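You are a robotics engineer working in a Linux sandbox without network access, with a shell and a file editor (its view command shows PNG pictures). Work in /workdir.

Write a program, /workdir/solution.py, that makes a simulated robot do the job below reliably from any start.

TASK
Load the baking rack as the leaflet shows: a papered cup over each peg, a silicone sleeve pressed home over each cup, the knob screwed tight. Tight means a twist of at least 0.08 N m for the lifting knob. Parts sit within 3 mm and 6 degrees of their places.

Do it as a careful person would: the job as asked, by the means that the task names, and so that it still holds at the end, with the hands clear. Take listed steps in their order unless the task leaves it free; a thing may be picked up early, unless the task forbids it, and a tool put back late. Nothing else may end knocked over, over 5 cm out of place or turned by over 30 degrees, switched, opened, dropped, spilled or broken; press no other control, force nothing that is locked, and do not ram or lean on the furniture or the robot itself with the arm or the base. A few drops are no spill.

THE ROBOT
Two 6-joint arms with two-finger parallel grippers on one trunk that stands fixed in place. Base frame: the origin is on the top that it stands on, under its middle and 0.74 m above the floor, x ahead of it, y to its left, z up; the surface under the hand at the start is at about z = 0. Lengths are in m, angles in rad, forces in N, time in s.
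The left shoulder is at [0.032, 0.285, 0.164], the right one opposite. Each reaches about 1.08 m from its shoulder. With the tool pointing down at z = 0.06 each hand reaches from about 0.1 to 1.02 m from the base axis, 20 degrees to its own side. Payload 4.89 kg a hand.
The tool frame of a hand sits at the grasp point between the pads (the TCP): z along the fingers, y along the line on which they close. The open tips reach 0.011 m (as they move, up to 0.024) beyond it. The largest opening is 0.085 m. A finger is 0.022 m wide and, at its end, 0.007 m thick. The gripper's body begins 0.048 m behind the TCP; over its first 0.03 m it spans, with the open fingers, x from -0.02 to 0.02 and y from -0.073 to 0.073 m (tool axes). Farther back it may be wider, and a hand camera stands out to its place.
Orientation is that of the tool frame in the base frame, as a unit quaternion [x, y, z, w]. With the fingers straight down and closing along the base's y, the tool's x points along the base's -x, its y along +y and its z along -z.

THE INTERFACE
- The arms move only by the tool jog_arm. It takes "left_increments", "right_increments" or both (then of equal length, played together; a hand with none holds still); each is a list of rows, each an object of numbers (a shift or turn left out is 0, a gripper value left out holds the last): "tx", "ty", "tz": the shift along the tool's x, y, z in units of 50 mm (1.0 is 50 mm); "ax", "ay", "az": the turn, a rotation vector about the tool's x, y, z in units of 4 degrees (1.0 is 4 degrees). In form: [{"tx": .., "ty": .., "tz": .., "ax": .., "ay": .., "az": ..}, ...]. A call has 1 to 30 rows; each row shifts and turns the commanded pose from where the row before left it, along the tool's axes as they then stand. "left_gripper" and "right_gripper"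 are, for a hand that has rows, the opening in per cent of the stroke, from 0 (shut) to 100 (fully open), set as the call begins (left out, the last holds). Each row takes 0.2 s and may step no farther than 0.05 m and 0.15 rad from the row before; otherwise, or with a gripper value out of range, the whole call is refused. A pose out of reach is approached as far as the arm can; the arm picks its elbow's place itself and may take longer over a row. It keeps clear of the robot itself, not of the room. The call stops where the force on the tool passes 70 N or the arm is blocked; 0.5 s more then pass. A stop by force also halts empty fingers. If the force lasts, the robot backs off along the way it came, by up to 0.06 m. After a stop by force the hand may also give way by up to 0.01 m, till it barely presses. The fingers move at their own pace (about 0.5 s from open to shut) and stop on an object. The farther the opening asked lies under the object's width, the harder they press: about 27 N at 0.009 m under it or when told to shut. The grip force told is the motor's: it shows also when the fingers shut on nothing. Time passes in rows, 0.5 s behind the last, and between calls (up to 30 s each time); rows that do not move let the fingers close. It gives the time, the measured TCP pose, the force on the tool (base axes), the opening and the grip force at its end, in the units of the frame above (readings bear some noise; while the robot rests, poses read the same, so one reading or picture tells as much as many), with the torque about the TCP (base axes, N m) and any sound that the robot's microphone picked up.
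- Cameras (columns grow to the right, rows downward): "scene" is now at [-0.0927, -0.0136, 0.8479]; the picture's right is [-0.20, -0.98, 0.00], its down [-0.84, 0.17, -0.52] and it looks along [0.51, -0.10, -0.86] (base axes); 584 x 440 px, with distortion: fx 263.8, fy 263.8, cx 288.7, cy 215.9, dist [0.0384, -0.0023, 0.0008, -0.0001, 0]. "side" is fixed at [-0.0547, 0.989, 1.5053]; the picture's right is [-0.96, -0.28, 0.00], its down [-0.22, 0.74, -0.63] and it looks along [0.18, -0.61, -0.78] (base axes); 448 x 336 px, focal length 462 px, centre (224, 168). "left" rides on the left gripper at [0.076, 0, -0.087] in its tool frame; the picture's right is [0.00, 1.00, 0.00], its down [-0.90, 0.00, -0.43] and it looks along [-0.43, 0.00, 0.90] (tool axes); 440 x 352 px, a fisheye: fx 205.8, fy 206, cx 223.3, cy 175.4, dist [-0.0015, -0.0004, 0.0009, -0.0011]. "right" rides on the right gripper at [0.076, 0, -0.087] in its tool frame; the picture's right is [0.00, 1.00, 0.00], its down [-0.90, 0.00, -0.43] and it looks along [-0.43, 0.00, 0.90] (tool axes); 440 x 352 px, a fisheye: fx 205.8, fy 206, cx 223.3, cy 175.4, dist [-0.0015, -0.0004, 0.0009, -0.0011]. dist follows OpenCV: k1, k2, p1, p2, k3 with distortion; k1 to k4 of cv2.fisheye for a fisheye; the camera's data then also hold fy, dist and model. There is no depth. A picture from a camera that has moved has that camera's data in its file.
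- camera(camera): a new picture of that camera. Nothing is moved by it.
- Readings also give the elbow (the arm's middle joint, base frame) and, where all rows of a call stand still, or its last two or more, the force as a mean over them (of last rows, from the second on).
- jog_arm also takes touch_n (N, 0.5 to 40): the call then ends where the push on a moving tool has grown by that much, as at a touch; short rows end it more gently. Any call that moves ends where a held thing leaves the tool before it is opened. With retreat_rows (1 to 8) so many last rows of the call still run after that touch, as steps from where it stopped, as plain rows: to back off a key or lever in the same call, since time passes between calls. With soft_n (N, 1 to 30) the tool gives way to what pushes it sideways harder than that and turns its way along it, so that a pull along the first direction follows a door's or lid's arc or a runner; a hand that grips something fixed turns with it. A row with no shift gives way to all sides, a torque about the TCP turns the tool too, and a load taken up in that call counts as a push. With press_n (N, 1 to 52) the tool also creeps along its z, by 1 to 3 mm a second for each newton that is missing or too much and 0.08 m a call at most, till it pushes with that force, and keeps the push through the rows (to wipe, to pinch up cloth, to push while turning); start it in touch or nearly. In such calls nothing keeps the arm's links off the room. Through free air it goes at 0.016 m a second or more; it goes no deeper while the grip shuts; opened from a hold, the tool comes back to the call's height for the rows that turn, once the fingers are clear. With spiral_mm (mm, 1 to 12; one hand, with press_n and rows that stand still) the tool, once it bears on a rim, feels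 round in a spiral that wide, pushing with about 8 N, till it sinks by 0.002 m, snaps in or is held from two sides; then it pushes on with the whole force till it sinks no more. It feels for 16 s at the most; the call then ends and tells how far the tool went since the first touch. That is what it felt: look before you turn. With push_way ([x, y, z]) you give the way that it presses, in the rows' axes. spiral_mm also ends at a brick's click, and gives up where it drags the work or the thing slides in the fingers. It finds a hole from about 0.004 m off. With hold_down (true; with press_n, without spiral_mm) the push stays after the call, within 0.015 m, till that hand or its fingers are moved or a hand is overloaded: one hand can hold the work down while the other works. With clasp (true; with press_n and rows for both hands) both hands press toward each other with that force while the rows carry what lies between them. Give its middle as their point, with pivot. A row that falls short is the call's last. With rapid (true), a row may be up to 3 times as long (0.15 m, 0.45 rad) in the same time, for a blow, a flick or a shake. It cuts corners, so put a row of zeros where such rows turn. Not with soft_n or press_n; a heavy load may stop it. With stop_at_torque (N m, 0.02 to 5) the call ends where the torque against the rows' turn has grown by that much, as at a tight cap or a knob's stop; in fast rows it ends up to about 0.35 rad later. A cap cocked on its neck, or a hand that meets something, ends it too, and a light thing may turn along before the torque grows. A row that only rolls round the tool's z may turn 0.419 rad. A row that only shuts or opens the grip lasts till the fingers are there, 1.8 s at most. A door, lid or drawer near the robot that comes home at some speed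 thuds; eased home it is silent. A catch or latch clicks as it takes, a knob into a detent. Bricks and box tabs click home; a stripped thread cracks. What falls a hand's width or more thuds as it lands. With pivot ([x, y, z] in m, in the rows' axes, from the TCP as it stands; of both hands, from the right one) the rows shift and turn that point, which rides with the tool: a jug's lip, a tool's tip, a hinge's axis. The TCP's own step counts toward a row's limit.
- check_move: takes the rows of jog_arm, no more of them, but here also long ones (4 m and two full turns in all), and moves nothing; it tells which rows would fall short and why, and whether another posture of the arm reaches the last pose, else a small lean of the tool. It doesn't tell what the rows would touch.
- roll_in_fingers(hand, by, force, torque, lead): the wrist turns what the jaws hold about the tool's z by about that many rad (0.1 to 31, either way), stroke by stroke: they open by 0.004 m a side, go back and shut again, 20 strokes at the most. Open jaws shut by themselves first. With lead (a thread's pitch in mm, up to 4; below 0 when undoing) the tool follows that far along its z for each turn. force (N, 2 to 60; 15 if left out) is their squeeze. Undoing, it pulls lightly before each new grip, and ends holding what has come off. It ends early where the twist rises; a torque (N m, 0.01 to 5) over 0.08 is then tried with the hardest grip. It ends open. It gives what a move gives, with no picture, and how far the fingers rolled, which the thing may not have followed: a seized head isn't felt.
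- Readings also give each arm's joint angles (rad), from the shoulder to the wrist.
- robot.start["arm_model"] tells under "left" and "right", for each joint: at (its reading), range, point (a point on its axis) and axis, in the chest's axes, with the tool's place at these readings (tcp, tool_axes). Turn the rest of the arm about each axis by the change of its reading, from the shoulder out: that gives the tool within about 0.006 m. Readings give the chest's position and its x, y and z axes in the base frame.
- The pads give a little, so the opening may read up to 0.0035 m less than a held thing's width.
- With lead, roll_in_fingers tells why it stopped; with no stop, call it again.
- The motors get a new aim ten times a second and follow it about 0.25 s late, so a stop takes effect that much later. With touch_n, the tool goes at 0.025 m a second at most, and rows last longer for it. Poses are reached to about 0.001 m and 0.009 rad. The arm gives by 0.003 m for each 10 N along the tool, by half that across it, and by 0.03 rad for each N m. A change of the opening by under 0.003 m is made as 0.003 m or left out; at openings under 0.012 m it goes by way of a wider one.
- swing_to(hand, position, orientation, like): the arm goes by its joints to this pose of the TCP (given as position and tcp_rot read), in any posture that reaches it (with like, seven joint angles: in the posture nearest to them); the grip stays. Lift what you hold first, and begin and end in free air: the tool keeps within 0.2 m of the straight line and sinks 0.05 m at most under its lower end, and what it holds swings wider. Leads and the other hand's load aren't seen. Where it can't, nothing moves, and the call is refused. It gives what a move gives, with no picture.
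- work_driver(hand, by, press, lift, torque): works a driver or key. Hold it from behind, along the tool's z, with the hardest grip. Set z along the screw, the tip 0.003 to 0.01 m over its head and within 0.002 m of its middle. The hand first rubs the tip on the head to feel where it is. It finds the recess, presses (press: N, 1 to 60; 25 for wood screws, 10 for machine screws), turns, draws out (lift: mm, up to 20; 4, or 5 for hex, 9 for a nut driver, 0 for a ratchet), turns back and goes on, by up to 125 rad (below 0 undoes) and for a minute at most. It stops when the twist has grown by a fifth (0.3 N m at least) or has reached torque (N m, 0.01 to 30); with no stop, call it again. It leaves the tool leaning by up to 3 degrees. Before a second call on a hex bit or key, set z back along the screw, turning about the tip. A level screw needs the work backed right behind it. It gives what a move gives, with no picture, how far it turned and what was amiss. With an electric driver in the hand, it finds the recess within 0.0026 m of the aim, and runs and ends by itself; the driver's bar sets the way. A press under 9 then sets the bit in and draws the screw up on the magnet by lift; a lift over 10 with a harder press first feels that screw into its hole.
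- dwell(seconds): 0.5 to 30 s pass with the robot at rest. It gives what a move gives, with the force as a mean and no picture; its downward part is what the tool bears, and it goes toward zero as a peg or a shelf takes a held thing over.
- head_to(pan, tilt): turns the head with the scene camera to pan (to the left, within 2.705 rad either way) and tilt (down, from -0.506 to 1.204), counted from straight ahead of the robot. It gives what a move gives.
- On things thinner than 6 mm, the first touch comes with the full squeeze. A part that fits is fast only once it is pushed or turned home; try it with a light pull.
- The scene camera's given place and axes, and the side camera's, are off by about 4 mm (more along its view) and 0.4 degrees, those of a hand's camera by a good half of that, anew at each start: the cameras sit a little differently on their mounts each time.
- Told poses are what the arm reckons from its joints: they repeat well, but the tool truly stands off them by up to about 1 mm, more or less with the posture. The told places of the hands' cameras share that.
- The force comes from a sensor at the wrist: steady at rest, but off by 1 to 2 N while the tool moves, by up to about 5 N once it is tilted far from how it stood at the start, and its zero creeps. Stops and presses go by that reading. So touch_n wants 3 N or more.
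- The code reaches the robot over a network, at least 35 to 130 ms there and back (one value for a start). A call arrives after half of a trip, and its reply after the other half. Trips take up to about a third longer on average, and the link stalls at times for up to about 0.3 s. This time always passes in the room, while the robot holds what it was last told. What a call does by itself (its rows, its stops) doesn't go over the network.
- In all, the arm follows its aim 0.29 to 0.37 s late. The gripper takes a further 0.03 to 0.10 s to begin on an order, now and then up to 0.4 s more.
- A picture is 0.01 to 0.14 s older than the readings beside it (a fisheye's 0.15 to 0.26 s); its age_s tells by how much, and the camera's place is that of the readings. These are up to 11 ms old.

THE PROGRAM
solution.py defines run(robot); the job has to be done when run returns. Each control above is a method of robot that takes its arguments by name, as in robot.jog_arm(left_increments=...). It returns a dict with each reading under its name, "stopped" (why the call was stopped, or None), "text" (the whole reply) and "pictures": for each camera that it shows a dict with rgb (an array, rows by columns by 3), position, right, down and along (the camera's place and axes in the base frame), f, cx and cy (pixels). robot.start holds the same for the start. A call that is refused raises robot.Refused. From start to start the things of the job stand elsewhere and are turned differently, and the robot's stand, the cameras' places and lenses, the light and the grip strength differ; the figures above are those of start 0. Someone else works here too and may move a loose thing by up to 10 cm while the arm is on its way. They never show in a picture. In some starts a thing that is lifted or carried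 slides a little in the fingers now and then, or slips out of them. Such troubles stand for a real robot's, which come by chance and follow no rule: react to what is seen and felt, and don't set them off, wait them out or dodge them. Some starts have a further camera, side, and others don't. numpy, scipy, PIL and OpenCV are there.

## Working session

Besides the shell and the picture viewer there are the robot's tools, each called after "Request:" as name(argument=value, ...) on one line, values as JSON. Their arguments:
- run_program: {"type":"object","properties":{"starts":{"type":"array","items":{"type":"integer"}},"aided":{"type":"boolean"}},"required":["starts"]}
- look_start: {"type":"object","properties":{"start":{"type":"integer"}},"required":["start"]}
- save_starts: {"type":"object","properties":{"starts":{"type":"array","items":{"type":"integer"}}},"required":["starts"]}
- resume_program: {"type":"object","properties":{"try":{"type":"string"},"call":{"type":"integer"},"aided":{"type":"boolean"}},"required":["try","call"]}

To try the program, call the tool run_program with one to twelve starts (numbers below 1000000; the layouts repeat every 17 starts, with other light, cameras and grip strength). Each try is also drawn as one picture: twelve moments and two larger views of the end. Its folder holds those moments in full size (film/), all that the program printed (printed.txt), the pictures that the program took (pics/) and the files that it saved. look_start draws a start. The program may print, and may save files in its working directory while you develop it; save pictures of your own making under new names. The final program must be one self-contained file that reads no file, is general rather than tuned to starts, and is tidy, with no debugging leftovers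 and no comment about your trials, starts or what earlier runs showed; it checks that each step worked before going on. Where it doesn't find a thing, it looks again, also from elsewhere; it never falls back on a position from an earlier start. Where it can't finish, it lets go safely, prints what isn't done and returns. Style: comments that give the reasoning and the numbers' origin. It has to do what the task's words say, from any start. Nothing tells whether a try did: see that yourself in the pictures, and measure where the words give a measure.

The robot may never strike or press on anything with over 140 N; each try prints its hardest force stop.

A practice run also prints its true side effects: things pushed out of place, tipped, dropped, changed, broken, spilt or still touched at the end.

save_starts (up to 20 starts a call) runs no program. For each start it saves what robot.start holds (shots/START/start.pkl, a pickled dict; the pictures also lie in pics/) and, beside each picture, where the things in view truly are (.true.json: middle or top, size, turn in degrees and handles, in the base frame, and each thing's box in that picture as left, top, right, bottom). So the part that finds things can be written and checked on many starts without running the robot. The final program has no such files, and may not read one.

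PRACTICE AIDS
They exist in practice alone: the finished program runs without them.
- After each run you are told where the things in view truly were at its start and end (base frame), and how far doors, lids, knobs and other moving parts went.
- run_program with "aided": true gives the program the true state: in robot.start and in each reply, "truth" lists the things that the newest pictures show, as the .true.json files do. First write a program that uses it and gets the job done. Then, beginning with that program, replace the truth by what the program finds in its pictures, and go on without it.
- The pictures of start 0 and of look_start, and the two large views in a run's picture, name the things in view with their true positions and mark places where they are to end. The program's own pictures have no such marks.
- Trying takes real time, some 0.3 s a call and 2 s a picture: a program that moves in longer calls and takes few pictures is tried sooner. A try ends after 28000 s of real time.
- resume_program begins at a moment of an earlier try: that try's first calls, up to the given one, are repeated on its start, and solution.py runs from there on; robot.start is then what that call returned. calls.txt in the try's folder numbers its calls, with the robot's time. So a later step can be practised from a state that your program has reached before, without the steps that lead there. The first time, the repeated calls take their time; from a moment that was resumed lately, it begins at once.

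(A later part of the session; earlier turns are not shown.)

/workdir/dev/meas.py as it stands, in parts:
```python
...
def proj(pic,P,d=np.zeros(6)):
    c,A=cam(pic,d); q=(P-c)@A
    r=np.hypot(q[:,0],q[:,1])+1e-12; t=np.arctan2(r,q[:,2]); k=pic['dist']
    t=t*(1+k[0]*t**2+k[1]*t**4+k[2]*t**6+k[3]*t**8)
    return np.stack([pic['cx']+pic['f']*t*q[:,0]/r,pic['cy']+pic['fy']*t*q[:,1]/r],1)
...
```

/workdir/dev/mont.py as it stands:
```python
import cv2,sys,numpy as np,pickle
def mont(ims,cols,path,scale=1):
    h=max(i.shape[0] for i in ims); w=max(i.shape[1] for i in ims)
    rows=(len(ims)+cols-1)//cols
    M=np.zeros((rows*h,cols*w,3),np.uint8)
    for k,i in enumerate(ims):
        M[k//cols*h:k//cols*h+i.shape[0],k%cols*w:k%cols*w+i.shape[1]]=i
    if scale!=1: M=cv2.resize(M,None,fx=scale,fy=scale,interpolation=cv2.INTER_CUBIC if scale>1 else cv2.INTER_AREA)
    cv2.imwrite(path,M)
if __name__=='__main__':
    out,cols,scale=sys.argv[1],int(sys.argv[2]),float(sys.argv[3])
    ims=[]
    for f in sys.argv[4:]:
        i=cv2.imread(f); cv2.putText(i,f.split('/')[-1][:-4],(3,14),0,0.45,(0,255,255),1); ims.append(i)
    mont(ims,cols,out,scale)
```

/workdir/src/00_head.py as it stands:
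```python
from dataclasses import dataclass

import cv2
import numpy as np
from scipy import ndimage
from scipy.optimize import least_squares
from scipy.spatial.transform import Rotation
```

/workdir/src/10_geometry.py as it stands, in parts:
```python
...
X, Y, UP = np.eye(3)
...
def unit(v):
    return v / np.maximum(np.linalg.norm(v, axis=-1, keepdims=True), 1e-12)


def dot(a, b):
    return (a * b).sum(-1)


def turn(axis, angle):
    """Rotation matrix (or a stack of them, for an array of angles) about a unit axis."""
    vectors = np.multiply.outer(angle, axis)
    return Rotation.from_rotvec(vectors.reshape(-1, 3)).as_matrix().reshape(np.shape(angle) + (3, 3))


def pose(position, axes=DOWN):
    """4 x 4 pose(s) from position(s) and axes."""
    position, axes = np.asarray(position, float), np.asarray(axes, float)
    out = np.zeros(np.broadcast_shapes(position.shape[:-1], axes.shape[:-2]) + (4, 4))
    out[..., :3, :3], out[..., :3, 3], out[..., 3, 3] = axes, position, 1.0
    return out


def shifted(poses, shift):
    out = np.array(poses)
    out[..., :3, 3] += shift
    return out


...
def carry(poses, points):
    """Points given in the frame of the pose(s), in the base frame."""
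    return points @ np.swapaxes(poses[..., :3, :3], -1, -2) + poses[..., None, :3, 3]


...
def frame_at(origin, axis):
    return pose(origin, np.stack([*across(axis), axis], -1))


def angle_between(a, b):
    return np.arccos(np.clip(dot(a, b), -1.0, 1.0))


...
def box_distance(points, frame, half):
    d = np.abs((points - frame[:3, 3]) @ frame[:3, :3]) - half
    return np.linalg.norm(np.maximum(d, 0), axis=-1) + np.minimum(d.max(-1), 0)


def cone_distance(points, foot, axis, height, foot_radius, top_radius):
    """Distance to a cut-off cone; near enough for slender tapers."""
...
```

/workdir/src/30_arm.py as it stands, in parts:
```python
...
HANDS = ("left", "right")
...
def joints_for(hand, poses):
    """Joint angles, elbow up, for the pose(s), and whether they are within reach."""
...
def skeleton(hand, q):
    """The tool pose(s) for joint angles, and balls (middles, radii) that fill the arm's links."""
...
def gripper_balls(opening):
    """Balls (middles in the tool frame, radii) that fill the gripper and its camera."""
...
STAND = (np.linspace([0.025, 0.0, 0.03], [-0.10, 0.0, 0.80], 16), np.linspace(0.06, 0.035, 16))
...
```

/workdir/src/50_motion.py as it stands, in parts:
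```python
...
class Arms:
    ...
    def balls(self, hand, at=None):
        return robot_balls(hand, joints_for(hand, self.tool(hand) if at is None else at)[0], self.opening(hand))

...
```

View /workdir/v/a.png

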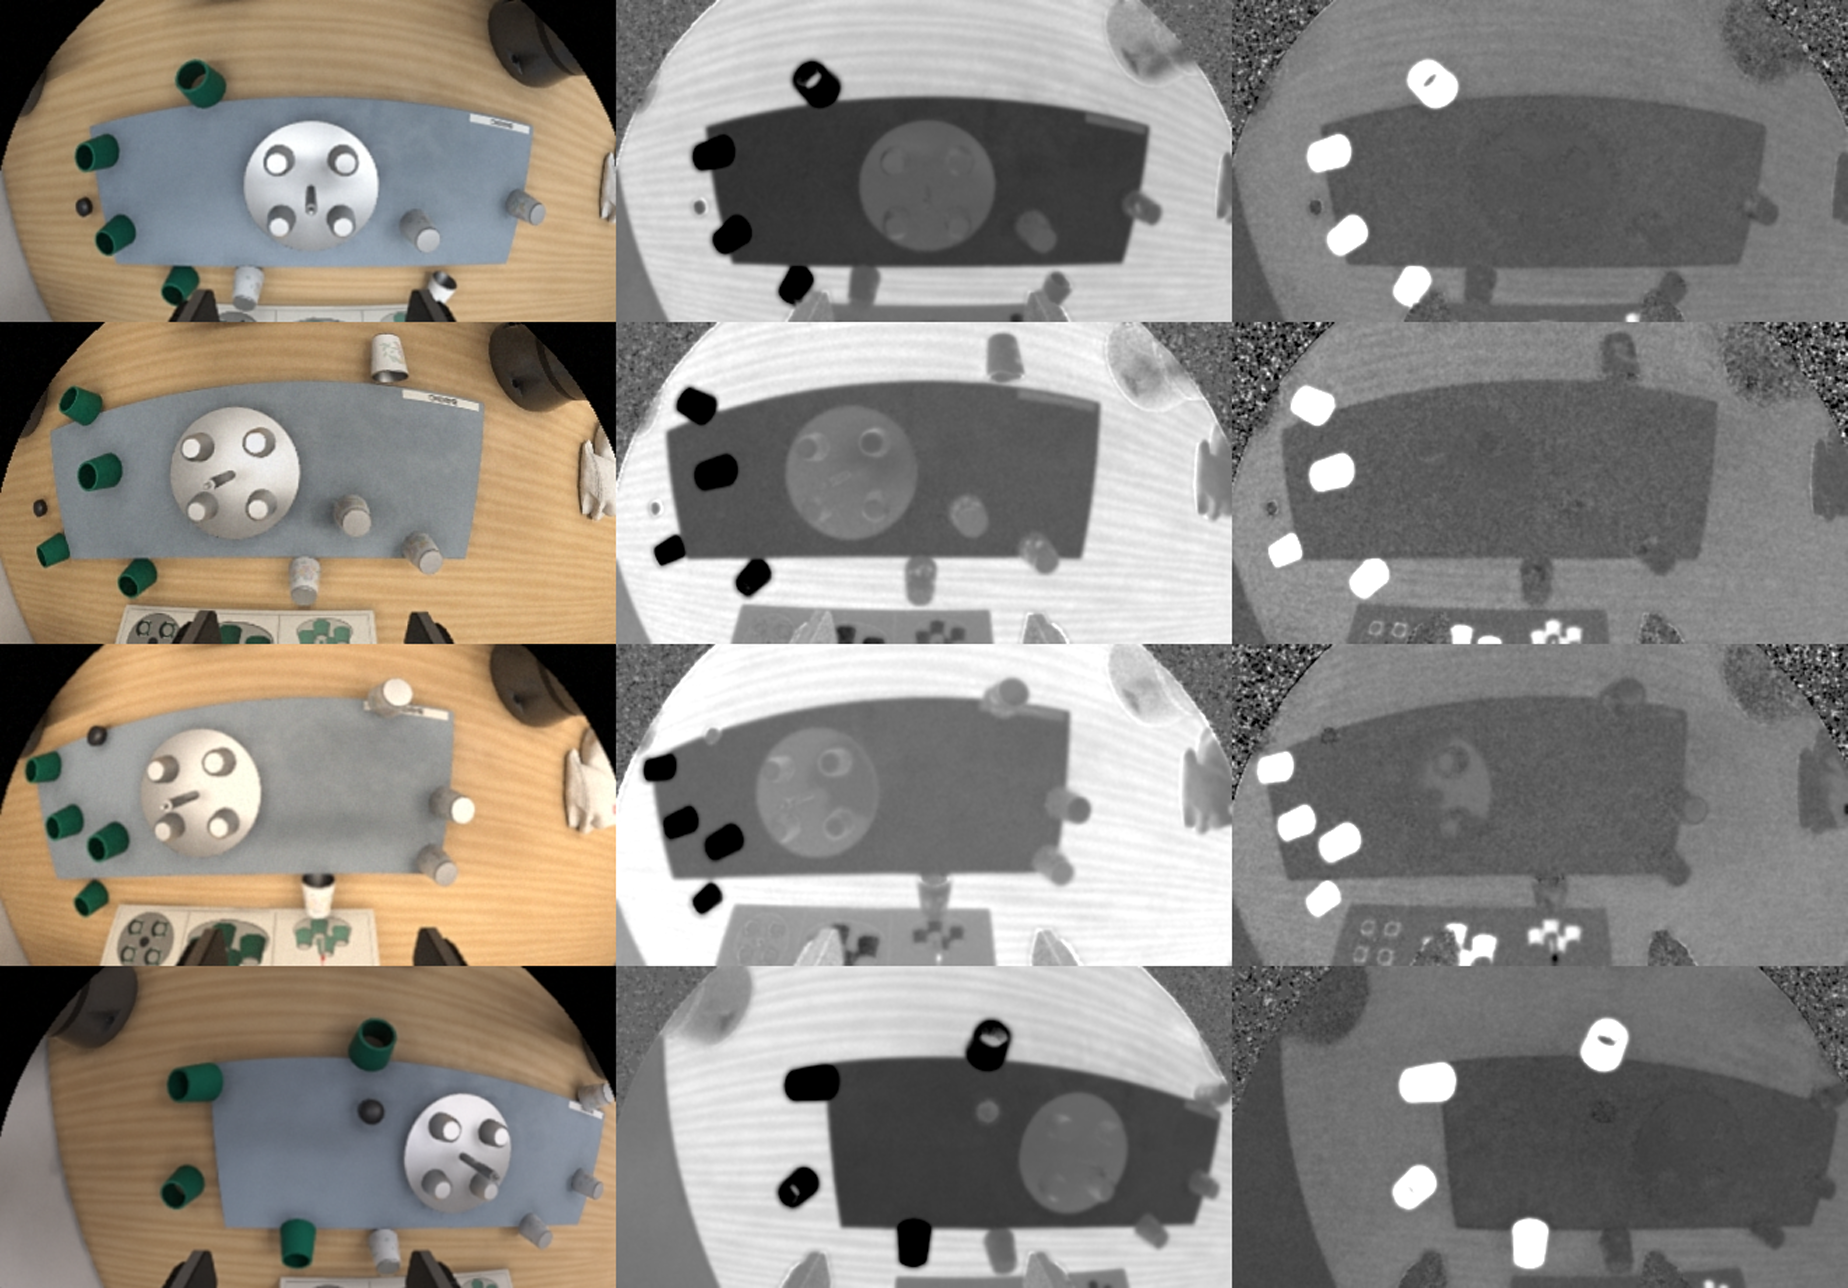

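```bash
cd /workdir && cat > dev/lv.py <<'E'
import sys,pickle,glob,cv2,numpy as np
sys.path.insert(0,'dev')
from meas import *
np.set_printoptions(precision=2)
for f in sorted(glob.glob('runs/00[89]_*/shots.pkl')):
    D=pickle.load(open(f,'rb'))
    b=[t for t in D['truth'] if 'board' in t['name']]
    if not b: continue
    b=np.array(b[0]['centre'])
    G=np.stack(np.meshgrid(np.arange(.1,.45,.01),np.arange(-.45,.45,.01)),-1).reshape(-1,2)
    d=np.abs(G-b[:2])-[.115,.33]; on=(d.max(1)<-.01)&(np.hypot(*(G-b[:2]).T)>.1); off=d.max(1)>.02
    for cam_ in('left','right'):
        R=[];C=[];K=[]
        for s in D['shots']:
            if s['cam']!=cam_: continue
            L=np.log(cv2.GaussianBlur(s['pic']['rgb'].astype(np.float32),(0,0),0.7)+8); c1=L[...,0]-L[...,2]
            def val(P,img):
                u=proj(s['pic'],P).round().astype(int); ok=(u[:,1]>0)&(u[:,1]<200)&(np.hypot(u[:,0]-220,u[:,1]-176)<210); return img[u[ok,1],u[ok,0]]
            a=val(np.c_[G[on],0*G[on,0]+.011],c1); w=val(np.c_[G[off],0*G[off,0]],c1)
            if len(a)<50 or len(w)<50: continue
            R.append((np.median(a),np.median(w)))
            if s['tag'][0]=='close' and s['tag'][1] in('cup','knob'):
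                P=np.array(s['tag'][2])+np.random.uniform(-1,1,(300,3))*(.012 if s['tag'][1]=='cup' else .008)
                (C if s['tag'][1]=='cup' else K).append(np.r_[np.percentile((val(P,c1)-R[-1][0])/(R[-1][1]-R[-1][0]),[10,90]),np.median(val(P,L[...,1]))-np.median(val(np.c_[G[on],0*G[on,0]+.011],L[...,1]))])
        R=np.array(R); print(f[9:-10],cam_,R.min(0),R.max(0),'cup',*([np.min(C,0),np.max(C,0)] if C else []),'knob',*K)
print(s['pic'].keys(), s['pic']['right'], s['pic']['cx'],s['pic']['cy'])
im=s['pic']['rgb'].max(2); print([ (np.nonzero(im[r]>12)[0][[0,-1]]) for r in (0,60,120,176)])
E
python dev/lv.py
```

```text
start9 left [-0.18  0.36] [-0.16  0.41] cup [ 0.21  0.28 -0.33] [0.25 0.46 0.48] knob
start9 right [-0.19  0.37] [-0.16  0.43] cup knob [ 0.21  0.25 -1.02] [ 0.2   0.57 -1.59]
start11 left [0.01 0.53] [0.03 0.57] cup [ 0.07  0.23 -0.55] [0.33 0.65 0.46] knob
start11 right [-0.11  0.37] [-0.09  0.5 ] cup knob [ 0.23  0.26 -0.66] [ 0.24  0.28 -0.5 ]
start13 left [-0.15  0.38] [-0.13  0.47] cup [ 0.24  0.26 -0.23] [0.28 0.58 0.75] knob
start13 right [-0.17  0.41] [-0.14  0.47] cup [ 0.25  0.35 -0.04] [ 0.3   0.43 -0.03] knob [ 0.24  0.29 -1.01] [ 0.22  0.28 -0.66]
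start15 left [0.01 0.54] [0.03 0.61] cup [ 0.12  0.24 -0.27] [0.3  0.56 0.46] knob
start15 right [-0.09  0.49] [-0.06  0.54] cup knob [ 0.23  0.45 -1.17]
start16 left [-0.19  0.4 ] [-0.17  0.43] cup [ 0.18  0.26 -0.21] [0.25 0.39 0.65] knob
start16 right [-0.3   0.27] [-0.28  0.32] cup [ 0.91  1.   -0.29] [ 0.93  1.03 -0.06] knob [ 0.18  0.25 -1.31]
start2 left [-0.15  0.4 ] [-0.13  0.46] cup [ 0.19  0.21 -0.43] [0.37 0.49 0.69] knob
start2 right [-0.14  0.41] [-0.11  0.5 ] cup knob [ 0.19  0.33 -1.38]
start3 left [-0.03  0.36] [-0.02  0.55] cup [ 0.06  0.26 -0.12] [0.34 0.89 0.5 ] knob
start3 right [-0.16  0.38] [-0.14  0.46] cup knob [ 0.21  0.29 -1.03] [ 0.21  0.25 -0.71]
start6 left [-0.06  0.49] [-0.04  0.53] cup [ 0.11  0.28 -0.22] [0.23 0.45 0.48] knob
start6 right [-0.04  0.5 ] [-0.01  0.57] cup knob [ 0.21  0.27 -1.15]
start7 left [0.   0.54] [0.02 0.61] cup [-0.01  0.34 -0.33] [0.41 0.62 0.45] knob
start7 right [-0.06  0.49] [-0.04  0.57] cup [ 0.06  0.11 -0.09] [0.21 0.33 0.45] knob [ 0.23  0.29 -1.  ]
dict_keys(['position', 'right', 'down', 'along', 'f', 'cx', 'cy', 'fy', 'dist', 'model', 'age_s', 'rgb']) [ 0.65 -0.76  0.  ] 223.3 175.4
[array([ 74, 375]), array([ 23, 424]), array([  0, 439]), array([  0, 439])]
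```

```bash
cd /workdir && python - <<'E'
import re
s=open('src/00_head.py').read().replace("from scipy.optimize import least_squares\n","")
open('src/00_head.py','w').write(s)
E
cat > src/20_things.py <<'E'


# ------------------------------------------------------------------ the things
# Sizes are those of the things as measured in close hand-camera pictures and by touch.

@dataclass(frozen=True)
class Kind:
    """A round part: (height, radius) of its rims, foot first, the way up that it is fitted."""
    name: str
    rims: tuple
    wall: float = 0.0  # thickness, for a tube that is open at both ends

    @property
    def height(self):
        return self.rims[-1][0]

    @property
    def radius(self):
        return max(radius for _, radius in self.rims)


CUP = Kind("cup", ((0.0, 0.0225), (0.055, 0.0165)))
SLEEVE = Kind("sleeve", ((0.0, 0.026), (0.051, 0.021)), wall=0.003)
KNOB = Kind("knob", ((0.0, 0.007), (0.003, 0.016), (0.018, 0.016), (0.021, 0.0)))
PLATE = Kind("plate", ((0.0, 0.085), (0.010, 0.085)))
PEG = Kind("peg", ((0.0, 0.0187), (0.024, 0.0163), (0.031, 0.0112)))
POST = Kind("post", ((0.0, 0.006), (0.0805, 0.006)))
STUD = Kind("stud", ((0.0, 0.003), (0.0095, 0.003)))

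BOARD_HALF = np.array([0.115, 0.33, 0.0055])
BOARD_TOP, PLATE_TOP, PEG_CIRCLE = 0.011, 0.021, 0.054
LEAFLET_WIDTH, LEAFLET_LENGTH, LEAFLET_LEAN = 0.42, 0.282, np.radians(20)


@dataclass(eq=False)
class Part:
    kind: Kind
    foot: np.ndarray
    axis: np.ndarray

    @property
    def middle(self):
        return self.foot + self.axis * self.kind.height / 2

    @property
    def frame(self):
        return frame_at(self.foot, self.axis)

    @property
    def tilt(self):
        return angle_between(self.axis, UP)

    def moved(self, transform):
        return Part(self.kind, carry(transform, self.foot[None])[0], transform[:3, :3] @ self.axis)

    def rim_points(self):
        rings = [ring(radius, height, np.linspace(0, 2 * np.pi, 16, endpoint=False)) for height, radius in self.kind.rims]
        return carry(self.frame, np.vstack(rings))

    def distance(self, points):
        rims, widest = self.kind.rims, self.kind.radius
        top_radius = rims[-1][1] if len(rims) == 2 else widest  # a bulging part counts as a drum
        return cone_distance(points, self.foot, self.axis, self.kind.height, widest, top_radius)


def ring(radius, height, angles):
    return np.stack(np.broadcast_arrays(radius * np.cos(angles), radius * np.sin(angles), height), -1)


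def flat_frame(x, y, yaw, z=0.0):
    return pose(np.stack(np.broadcast_arrays(x, y, z), -1), turn(UP, yaw))


SHEET = pose(np.zeros(3), turn(Y, LEAFLET_LEAN))  # in the leaflet's frame: x out of its back, z up the sheet
PEG_FEET = ring(PEG_CIRCLE, PLATE_TOP, np.pi / 4 + np.pi / 2 * np.arange(4))  # in the rack's frame
POST_TOP = PLATE_TOP + POST.height


class Scene:
    """What is known of the work place. Board, rack and leaflet are level frames at z = 0 once found,
    the first two under their middles, the leaflet's in the middle of its lower front edge."""

    # The arms keep within these bounds, inside the walls behind and to the right of the top
    # and under the shelf over its far half.
    FAR, RIGHT, SHELF_FRONT, SHELF_UNDERSIDE = 0.68, -0.535, 0.36, 0.70

    def __init__(self):
        self.board = self.leaflet = self.rack = None
        self.loose = []
        self.on_peg = [PEG] * 4  # the outermost thing on each peg
        self.on_post = STUD

    def rack_parts(self):
        """The rack with all that is on it: the four pegs' loads first."""
        places = [*zip(self.on_peg, PEG_FEET), (self.on_post, POST_TOP * UP), (POST, PLATE_TOP * UP), (PLATE, BOARD_TOP * UP)]
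        return [Part(kind, foot, UP).moved(self.rack) for kind, foot in places]

    def ground_height(self, points):
        inside = np.abs((points - self.board[:3, 3]) @ self.board[:3, :2]) < BOARD_HALF[:2]
        return BOARD_TOP * inside.all(-1)

    def ground_distance(self, points):
        """Distance to the top and the board on it."""
        if self.board is None:
            return points[..., 2] - BOARD_TOP
        return np.minimum(points[..., 2], box_distance(points, shifted(self.board, BOARD_TOP / 2 * UP), BOARD_HALF))

    def thing_distance(self, points, but=None):
        """Distance to everything that stands on the top or bounds it, but for one loose part."""
        x, y, z = np.moveaxis(points, -1, 0)
        d = [self.FAR - x, y - self.RIGHT, np.maximum(self.SHELF_FRONT - x, self.SHELF_UNDERSIDE - z)]
        if self.leaflet is not None:  # a tent card: its front and its back
            half = np.array([0.002, LEAFLET_WIDTH / 2, LEAFLET_LENGTH / 2])
            back = self.leaflet @ flat_frame(2 * LEAFLET_LENGTH * np.sin(LEAFLET_LEAN), 0.0, np.pi)
            d += [box_distance(points, side @ SHEET @ pose(half * [1, 0, 1], np.eye(3)), half) for side in (self.leaflet, back)]
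        if self.rack is not None:
            d += [part.distance(points) for part in self.rack_parts()]
        d += [part.distance(points) for part in self.loose if part is not but]
        return np.min(d, axis=0)
E
cat > src/40_vision.py <<'E'


# ------------------------------------------------------------------ pictures

def ramp(value, zero, one):
    return np.clip((value - zero) / (one - zero), 0, 1)


def nudge(six):
    """The small motion for a shift and a rotation vector."""
    return pose(six[:3], cv2.Rodrigues(np.asarray(six[3:], float))[0])


def sample(image, pixels, how=cv2.INTER_LINEAR):
    """The image at any array of pixel places; zero outside."""
    flat = pixels.reshape(-1, 2).astype(np.float32)
    rows = np.pad(flat, ((0, 1024 - len(flat) % 1024), (0, 0))).reshape(-1, 1024, 2)  # remap wants a 2-d map
    values = cv2.remap(image, rows, None, how).reshape((-1,) + image.shape[2:])[:len(flat)]
    return values.reshape(pixels.shape[:-1] + image.shape[2:])


class Camera:
    """What is learnt about a hand camera: how it sits off its told place, and its colour cast."""

    def __init__(self):
        self.mount = np.eye(4)
        self.board_hue = None


class View:
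    """One picture of a hand camera, with the robot's own parts masked."""

    FIELD = 1.09  # rad from the lens's axis; beyond 1.12 the picture is black

    def __init__(self, picture, camera, robot_shapes):
        u, _, v = np.linalg.svd(np.c_[picture["right"], picture["down"], picture["along"]])
        self.told, self.camera = pose(picture["position"], u @ v), camera
        self.focus, self.centre = np.array([picture["f"], picture["fy"]]), np.array([picture["cx"], picture["cy"]])
        self.distortion = np.r_[picture["dist"][::-1], 1.0]

        rgb = cv2.GaussianBlur(picture["rgb"].astype(np.float32), (0, 0), 0.6)
        red, green, blue = np.moveaxis(rgb, -1, 0)
        # For edges: linear in the colours, so that blur does not shift them, and with hue
        # weighted up, since a white cup can be just as bright as the board.
        self.colour = np.dstack([rgb.mean(-1), 2 * (red - blue), 2 * green - red - blue]) / np.percentile(rgb, 75)
        # For areas: logs, whose differences hardly change in shadow.
        red, green, blue = np.moveaxis(np.log(rgb + 8), -1, 0)
        self.light, self.hue = green, red - blue
        self.green = ramp(green - (red + blue) / 2, 0.15, 0.35)

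        rows, columns = np.indices(rgb.shape[:2])
        in_lens = np.hypot(columns - self.centre[0], rows - self.centre[1]) < self.FIELD * self.focus[0]
        self.free = np.float32(in_lens & ~self.cover(self.ball_points(*shape) for shape in robot_shapes))
        if camera.board_hue is None:  # the board is the bluest large area in the first, wide view
            camera.board_hue = np.percentile(self.hue[(self.free > 0) & (self.green == 0)], 10)

    @property
    def frame(self):
        return self.told @ self.camera.mount

    @property
    def eye(self):
        return self.frame[:3, 3]

    def project(self, points, frame=None):
        frame = self.frame if frame is None else frame
        local = (points - frame[:3, 3]) @ frame[:3, :3]
        off_axis = np.hypot(local[..., 0], local[..., 1]) + 1e-12
        angle = np.arctan2(off_axis, local[..., 2])
        scale = angle * np.polyval(self.distortion, angle**2) / off_axis
        return self.centre + self.focus * local[..., :2] * scale[..., None]

    def ball_points(self, middles, radii):
        """Points round the outlines of balls."""
        circle = ring(1.0, 0.0, np.linspace(0, 2 * np.pi, 12, endpoint=False))
        facing = frame_at(middles, unit(middles - self.eye))
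        return carry(facing, radii[:, None, None] * circle).reshape(-1, 3)

    def cover(self, shapes):
        """The pixels covered by convex shapes, each given by points on it."""
        mask = np.zeros(self.hue.shape, np.uint8)
        for points in shapes:
            pixels = self.project(points)
            ahead = np.linalg.norm((pixels - self.centre) / self.focus, axis=1) < 1.7
            if ahead.sum() > 2:
                cv2.fillConvexPoly(mask, cv2.convexHull(np.rint(pixels[ahead]).astype(np.int32)), 1)
        return mask > 0

    @property
    def warmth(self):
        """0 on the blue board, about 0.25 on white, grey and black things, 1 on the wooden top."""
        return (self.hue - self.camera.board_hue) / 0.55

    def likeness(self, kind):
        """For each pixel, from 0 to 1, how much it looks like that kind of part; None is the board."""
        if kind is SLEEVE:
            return self.green
        if kind is None:
            return (1 - self.green) * ramp(self.warmth, 0.8, 0.5)
        if kind is KNOB:  # darker than what lies round it, by more than a shadow is
            round_it = cv2.morphologyEx(self.light, cv2.MORPH_CLOSE, np.ones((61, 61), np.uint8))
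            return (1 - self.green) * ramp(round_it - self.light, 0.25, 0.55)
        return (1 - self.green) * ramp(self.warmth, 0.06, 0.16) * ramp(self.warmth, 0.8, 0.6)

    def edges_near(self, pixels, normals, reach):
        """How far along each normal the clearest edge lies, and a weight from 0 to 1 for it."""
        steps = np.arange(-reach - 0.5, reach + 0.51, 0.25)
        places = pixels[:, None] + steps[:, None] * normals[:, None]
        beside = normals[:, None, ::-1] * [0.7, -0.7]  # averaging along the edge evens out grain
        profile = (sample(self.colour, places + beside, cv2.INTER_CUBIC) + sample(self.colour, places - beside, cv2.INTER_CUBIC)) / 2
        slope, steps = np.linalg.norm(profile[:, 4:] - profile[:, :-4], axis=-1), steps[2:-2]
        slope[:, 1:-1] *= (slope[:, 1:-1] >= slope[:, :-2]) & (slope[:, 1:-1] >= slope[:, 2:])
        slope[:, [0, -1]] = 0
        best = (np.sqrt(slope) * np.exp(-(steps / reach) ** 2 / 2)).argmax(1)
        return steps[best], ramp(slope[np.arange(len(best)), best], 0.02, 0.10)


# ------------------------------------------------------------------ fitting shapes to pictures

def outline(part, eye, bounds_only=False):
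    """Points on a round part's visible edges (or only on those that bound it), and the edges' directions."""
    frame = part.frame
    local = (eye - part.foot) @ frame[:3, :3]
    far, bearing = np.hypot(*local[:2]) + 1e-9, np.arctan2(local[1], local[0])
    rims = np.array([(0.0, 0.0), *part.kind.rims, (part.kind.height, 0.0)])
    rise, flare = np.diff(rims, axis=0).T
    # The face between two rims is seen where the cosine of the angle from the eye's bearing is over this.
    limit = (rims[:-1, 1] + flare * (local[2] - rims[:-1, 0]) / np.maximum(rise, 1e-9)) / far
    points, directions = [], []
    for k, (height, radius) in enumerate(part.kind.rims):
        angles = np.linspace(0, 2 * np.pi, int(radius / 0.0006), endpoint=False)
        below, above = np.cos(angles) > limit[k], np.cos(angles) > limit[k + 1]
        circles = [(radius, angles[below != above if bounds_only else below | above])]
        if part.kind.wall and not bounds_only and (above if k else below).all():
            circles.append((radius - part.kind.wall, angles))
        for circle_radius, seen in circles:
            points.append(ring(circle_radius, height, bearing + seen))
            directions.append(ring(1.0, 0.0, bearing + seen + np.pi / 2))
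        if abs(limit[k + 1]) < 1:
            t = (np.arange(int(rise[k + 1] / 0.004))[:, None] + 0.5) * 0.004 / max(rise[k + 1], 1e-9)
            for angle in bearing + np.arccos(limit[k + 1]) * np.array([-1, 1]):
                low, high = ring(rims[k + 1:k + 3, 1], rims[k + 1:k + 3, 0], angle)
                points.append(low + t * (high - low))
                directions.append(0 * t + unit(high - low))
    return carry(frame, np.vstack(points)), np.vstack(directions) @ frame[:3, :3].T


def edges_of(parts, others=()):
    """A function that gives the parts' edges as an eye sees them, less those that a part hides."""
    def edges(eye):
        found = []
        for part in parts:
            points, directions = outline(part, eye)
            sight = points[:, None] + np.linspace(0.006, 0.126, 16)[:, None] * unit(eye - points)[:, None]
            seen = np.ones(len(points), bool)
            for other in (*parts, *others):
                if other is not part and np.linalg.norm(other.middle - part.middle) < 0.16:
                    seen &= other.distance(sight).min(1) > 0
            found.append((points[seen], directions[seen]))
        return tuple(map(np.vstack, zip(*found)))
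    return edges


def polygon_edges(corners):
    t = np.linspace(0.05, 0.95, 24)[:, None]
    points = np.vstack([a + t * (b - a) for a, b in zip(corners, corners[1:])])
    return lambda eye: (points, np.repeat(unit(np.diff(corners, axis=0)), len(t), axis=0))


def in_picture(view, points, directions, frame=None):
    """Pixels of edge points and the edges' normals there."""
    pixels = view.project(points, frame)
    return pixels, unit(view.project(points + 1e-4 * directions, frame) - pixels)[:, ::-1] * [1, -1]


# How far a fit may move a thing: standard deviations of the shift (m) and the turn (rad), in its frame.
SLIDE = np.array([0.01, 0.01, 1e-6, 1e-6, 1e-6, 0.1])
ANY_WAY = np.array([0.01, 0.01, 0.004, 0.2, 0.2, 1e-6])
MOUNT = np.array([0.002, 0.002, 0.003, 0.004, 0.004, 0.004])  # a good half of 4 mm and 0.4 degrees


def fit(views, edges, frame, spread, reaches=(4, 3, 2, 1.5, 1.5), calibrate=False):
    """Moves edges about a frame until they lie on the pictures' edges, each time looking less far (pixels).
    Gives the motion and the share of the edges that were found. With calibrate, all views are
    from one camera, and its mount is fitted too."""
    def motion(x):
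        return frame @ nudge(x[:6]) @ np.linalg.inv(frame)

    def cameras(x):  # as seen from the unmoved edges
        back, mount = np.linalg.inv(motion(x)), nudge(x[6:]) if calibrate else np.eye(4)
        return [back @ view.frame @ mount for view in views]

    spread = np.r_[spread, MOUNT] if calibrate else spread
    x = np.zeros(len(spread))
    for reach in reaches:
        sightings, offsets, weights = [], [], []
        for view, camera in zip(views, cameras(x)):
            points, directions = edges(camera[:3, 3])
            pixels, normals = in_picture(view, points, directions, camera)
            free = sample(view.free, pixels) > 0.99
            sightings.append((points[free], pixels[free], normals[free]))
            offset, weight = view.edges_near(pixels[free], normals[free], reach)
            offsets.append(offset)
            weights.append(weight)
        offsets, weights = np.concatenate(offsets), np.concatenate(weights)
        slopes = np.transpose([np.concatenate([dot(view.project(points, camera) - pixels, normals)
                                               for view, camera, (points, pixels, normals) in zip(views, cameras(x + step), sightings)])
                               for step in 1e-5 * np.eye(len(x))]) / 1e-5
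        step = np.zeros(len(x))
        for _ in range(6):  # least squares with Cauchy weights, so that stray edges count little
            trust = weights / (1 + ((offsets - slopes @ step) / (0.3 * reach)) ** 2)
            step = np.linalg.solve(slopes.T @ (trust[:, None] * slopes) + np.diag(spread**-2.0),
                                   slopes.T @ (trust * offsets) - x / spread**2)
        x += step
    if calibrate:
        views[0].camera.mount = views[0].camera.mount @ nudge(x[6:])
    return motion(x), (weights * (np.abs(offsets - slopes @ step) < 0.8)).sum() / max(len(weights), 20)


def best_place(views, kind, inside, outside, xs, ys, yaws=(0.0,)):
    """The level frame that puts the inside points on pixels like that kind and the outside points off them,
    with the contrast between the two (1 at best)."""
    frames = flat_frame(*(grid.ravel() for grid in np.meshgrid(xs, ys, yaws)))
    images = [np.dstack([view.likeness(kind) * view.free, view.free]) for view in views]
    shares = []
    for points in (carry(frames, inside), carry(frames, outside)):
        like, free = sum(sample(image, view.project(points)).sum(1) for view, image in zip(views, images)).T
        shares.append((like + 1) / (free + 2))
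    contrast = shares[0] - shares[1]
    return frames[contrast.argmax()], contrast.max()


def rectangle(half_x, half_y, z):
    return np.array([(half_x * x, half_y * y, z) for x, y in ((1, 1), (-1, 1), (-1, -1), (1, -1), (1, 1))])


def find_board(views):
    inside, outside = (polygon_edges(rectangle(*(BOARD_HALF[:2] + margin), BOARD_TOP))(None)[0][::3] for margin in (-0.008, 0.008))
    frame, contrast = best_place(views, None, inside, outside, np.arange(0.15, 0.46, 0.008), np.arange(-0.2, 0.21, 0.008), np.radians(np.arange(-12, 13, 3)))
    motion, found = fit(views, polygon_edges(carry(frame, rectangle(*BOARD_HALF[:2], BOARD_TOP))), frame, SLIDE, (6, 4, 3, 2))
    return motion @ frame if contrast > 0.5 and found > 0.3 else None


def sheet_corners(margin=0.0, length=LEAFLET_LENGTH):
    """The leaflet's front, in its frame: down one side, along the lower edge and up the other."""
    y = LEAFLET_WIDTH / 2 + margin
    return carry(SHEET, np.array([(0, y, length), (0, y, -margin), (0, -y, -margin), (0, -y, length)]))


def find_leaflet(views):
    inside, outside = (polygon_edges(sheet_corners(margin, 0.1))(None)[0][::3] for margin in (-0.008, 0.008))
    frame, contrast = best_place(views, CUP, inside, outside, np.arange(0.36, 0.62, 0.006), np.arange(-0.3, 0.31, 0.012), np.radians(np.arange(-15, 16, 3)))
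    motion, found = fit(views, polygon_edges(carry(frame, sheet_corners())), frame, SLIDE, (6, 4, 3, 2))
    return motion @ frame if contrast > 0.5 and found > 0.3 else None


def fit_rack(views, scene, reaches=(3, 2, 1.5, 1.5), calibrate=False):
    """Brings the rack's place up to date; False, and no change, if it is not seen there."""
    motion, found = fit(views, edges_of(scene.rack_parts(), scene.loose), scene.rack, SLIDE, reaches, calibrate)
    if found > 0.45:
        scene.rack = motion @ scene.rack
    scene.found = found
    return found > 0.45


def find_rack(views, scene):
    """Looks for the rack's plate all over the board, then for the turn of its pegs."""
    angles = np.linspace(0, 2 * np.pi, 32, endpoint=False)
    inside, outside = (ring(PLATE.radius + margin, PLATE_TOP, angles) for margin in (-0.006, 0.010))
    x, y = scene.board[:2, 3]
    place, _ = best_place(views, CUP, inside, outside, x + np.arange(-0.12, 0.12, 0.004), y + np.arange(-0.3, 0.3, 0.004))
    tries = []
    for yaw in np.radians(np.arange(-45, 45, 15)):
        scene.rack = place @ flat_frame(0.0, 0.0, yaw)
        motion, found = fit(views, edges_of(scene.rack_parts()), scene.rack, SLIDE, (5, 3, 2))
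        tries.append((found, motion @ scene.rack))
    found, scene.rack = max(tries, key=lambda t: t[0])
    scene.found = found
    return found > 0.3
E
cat > dev/ds.py <<'E'
import sys,pickle,glob,time
sys.path.insert(0,'/workdir/dev')
from mont import mont
exec(''.join(open(f).read() for f in sorted(glob.glob('/workdir/src/[0-4]*.py'))))
np.set_printoptions(precision=4, suppress=True, linewidth=170)
def tool_of(st,h): return pose(st[h+'_position'],Rotation.from_quat(st[h+'_tcp_rot']).as_matrix())
def load(f):
    D=pickle.load(open(f,'rb')); cams={h:Camera() for h in HANDS}
    S=[s for s in D['shots'] if s['cam']!='scene']
    sv=[s for s in S if s['tag']=='survey']
    for s in [sv[2],sv[5]]+S:
        st=s['state']; s['view']=View(s['pic'],cams[s['cam']],robot_shapes({h:(tool_of(st,h),st[h+'_opening']) for h in HANDS}))
        s['view'].rgb=s['pic']['rgb']
    return S,D['truth'],cams
def xyz(F): return None if F is None else np.r_[F[:2,3],np.degrees(np.arctan2(F[1,0],F[0,0]))]
def draw(view,pts,s=4,pad=10,box=None):
    u=view.project(pts)
    lo,hi=(np.clip(u.min(0).astype(int)-pad,0,[430,340]),np.clip(u.max(0).astype(int)+pad,10,440)) if box is None else box
    im=cv2.resize(view.rgb[lo[1]:hi[1],lo[0]:hi[0],::-1],None,fx=s,fy=s,interpolation=cv2.INTER_CUBIC)
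    for q in (u-lo+.5)*s-.5: cv2.circle(im,(int(round(q[0])),int(round(q[1]))),1,(0,0,255),-1)
    return im
FILES=sorted(glob.glob('/workdir/runs/00[89]_*/shots.pkl'))
E
cat >> src/30_arm.py <<'E'


def robot_shapes(hands):
    """Sets of balls whose hulls hide the robot in a picture; hands gives each hand's pose and opening."""
    shapes = [STAND]
    for hand, (tool, opening) in hands.items():
        _, middles, radii = skeleton(hand, joints_for(hand, tool)[0])
        shapes += [(middles[k:k + 1], 1.2 * radii[k:k + 1]) for k in range(len(radii))]
        middles, radii = gripper_balls(opening)
        groups = [[0, 1, 4, 11], [4, 5, 6], [6, 7, 8, 9, 10], [11, 12, 13], [13, 14, 15, 16, 17]]
        shapes += [(carry(tool, middles[group]), 1.15 * radii[group]) for group in groups]
    return shapes
E
cat > dev/t2.py <<'E'
exec(open('/workdir/dev/ds.py').read())
ims=[]
for f in FILES:
    t0=time.time(); S,T,cams=load(f); sc=Scene()
    sv=[s['view'] for s in S if s['tag']=='survey']; V=[sv[k] for k in (1,2,4,5)]
    t1=time.time(); sc.board=find_board(V); sc.leaflet=find_leaflet(V); ok=find_rack(V,sc)
    L=[t for t in T if 'leaflet' in t['name']][0]; yaw=np.radians(L['yaw']+90)
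    print(f.split('/')[-2],[round(c.board_hue,2) for c in cams.values()],xyz(sc.board),xyz(sc.rack),round(sc.found,2),xyz(sc.leaflet)-np.r_[np.array(L['centre'][:2])-0.0965*np.array([np.cos(yaw),np.sin(yaw)]),L['yaw']+90],round(t1-t0,1),round(time.time()-t1,1))
    for h in HANDS:
        fit_rack([s['view'] for s in S if s['cam']==h and s['tag'] in('rack','survey')],sc,(5,4,3,2,1.5,1.5),True)
        m=cams[h].mount; print('   ',h,xyz(sc.rack),round(sc.found,2),m[:3,3]*1000,Rotation.from_matrix(m[:3,:3]).as_rotvec()*1000)
    if len(ims)<6:
        for v in (sv[2],S[-2]['view']): ims.append((v.rgb[...,::-1]*(.5+.5*v.free[...,None])+np.array([0,0,90])*(1-v.free[...,None])).astype(np.uint8))
mont(ims,3,'v/a.png')
E
python dev/t2.py
```

```text
Traceback (most recent call last):
  File "/workdir/dev/t2.py", line 6, in <module>
    t1=time.time(); sc.board=find_board(V); sc.leaflet=find_leaflet(V); ok=find_rack(V,sc)
                                                                           ~~~~~~~~~^^^^^^
  File "<string>", line 605, in find_rack
TypeError: 'NoneType' object is not subscriptable
```

View /workdir/v/a.png

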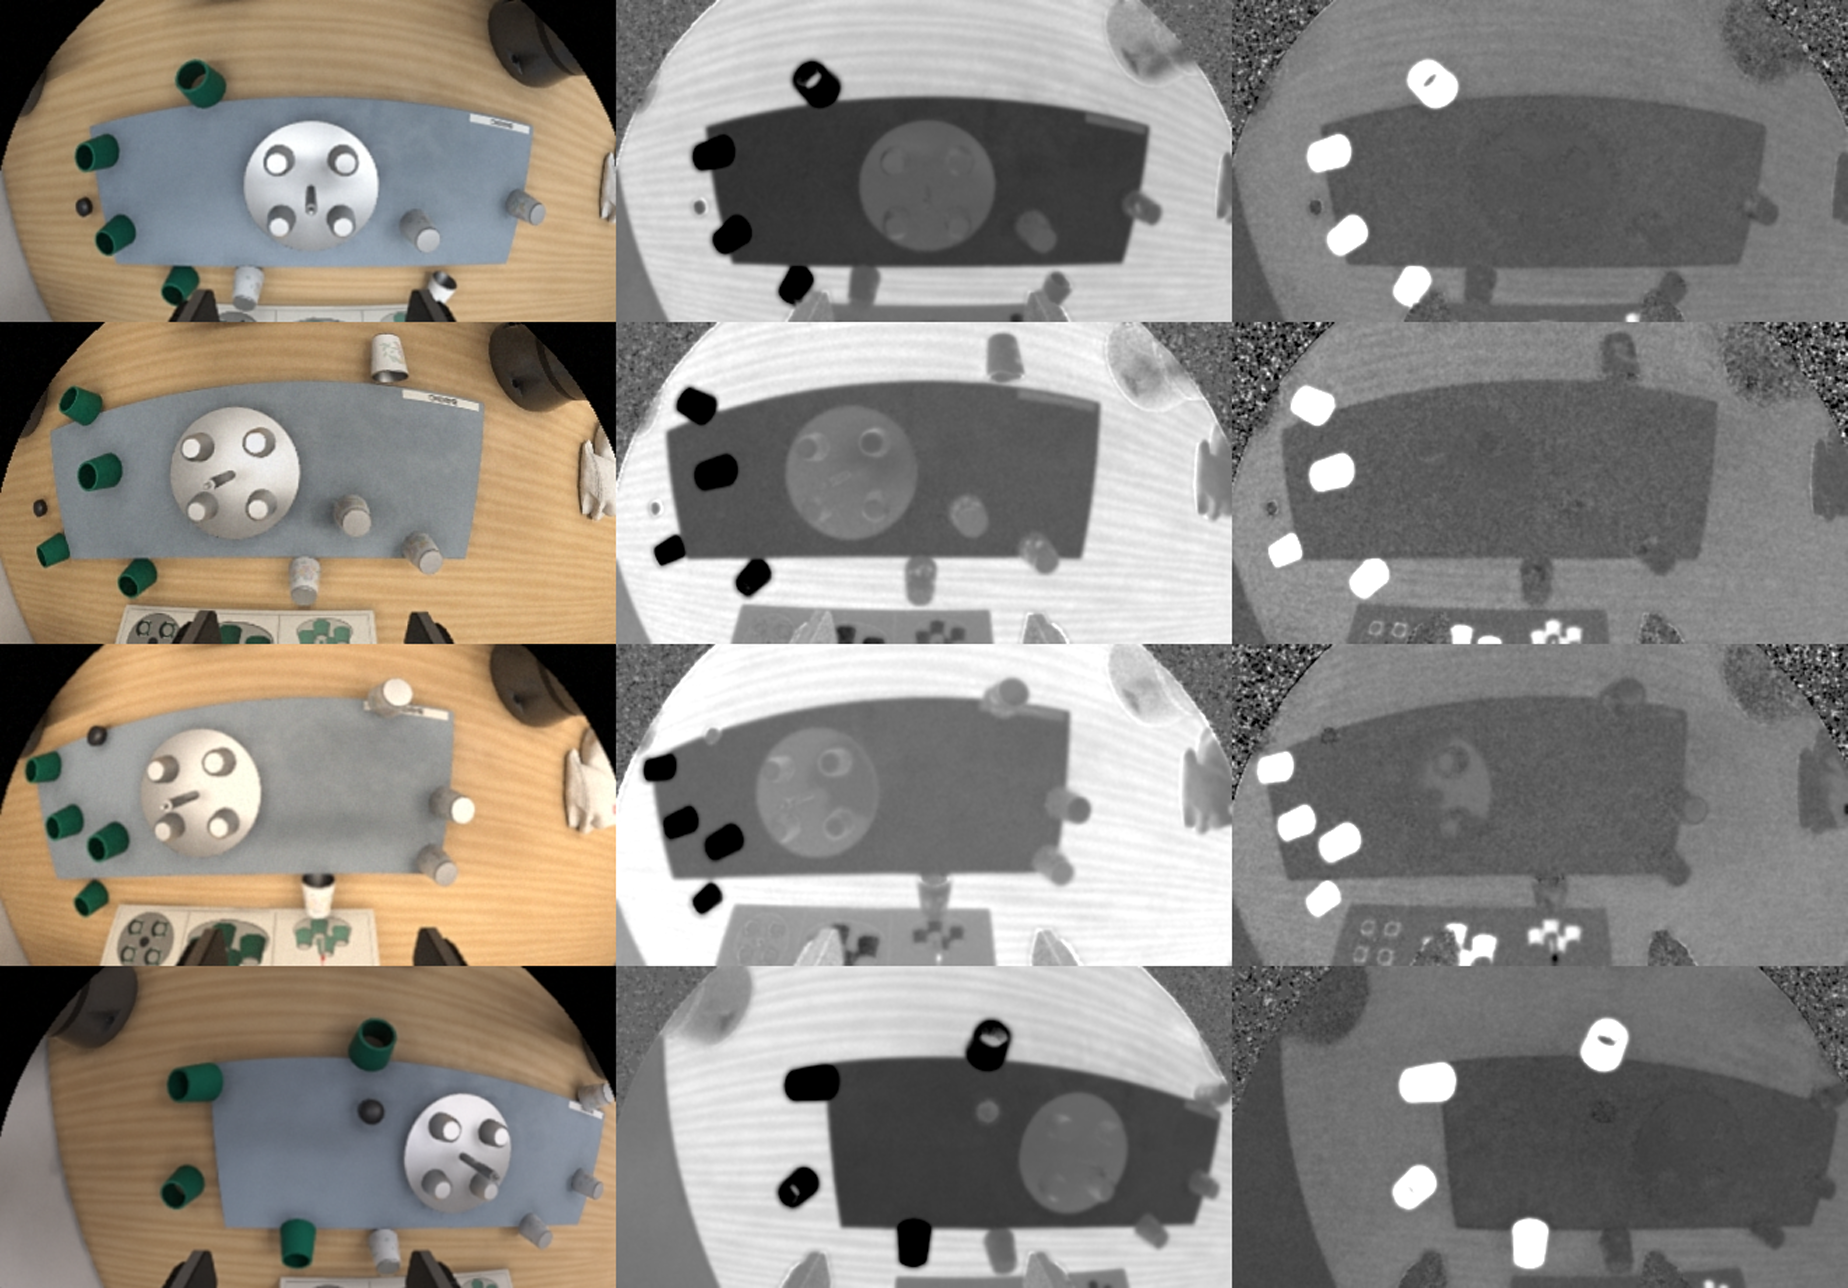

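```bash
cd /workdir && cat > dev/t3.py <<'E'
exec(open('/workdir/dev/ds.py').read())
S,T,cams=load(FILES[0]); sv=[s['view'] for s in S if s['tag']=='survey']; V=[sv[k] for k in (1,2,4,5)]
print([c.board_hue for c in cams.values()])
inside, outside = (polygon_edges(rectangle(*(BOARD_HALF[:2] + margin), BOARD_TOP))(None)[0][::3] for margin in (-0.008, 0.008))
frame, contrast = best_place(V, None, inside, outside, np.arange(0.15, 0.46, 0.008), np.arange(-0.2, 0.21, 0.008), np.radians(np.arange(-12, 13, 3)))
print(xyz(frame),contrast)
motion, found = fit(V, polygon_edges(carry(frame, rectangle(*BOARD_HALF[:2], BOARD_TOP))), frame, SLIDE, (6, 4, 3, 2)); print(xyz(motion@frame),found)
ims=[]
for v in (sv[2],sv[4],S[-2]['view']): ims.append((v.rgb[...,::-1]*(.5+.5*v.free[...,None])+np.array([0,0,90])*(1-v.free[...,None])).astype(np.uint8))
mont(ims,3,'v/a.png')
E
python dev/t3.py
```

```text
[np.float32(0.054325484), np.float32(0.05727019)]
[ 0.31  -0.112  0.   ] 0.37997854
[ 0.3097 -0.1205 -0.6018] 0.7999469
```

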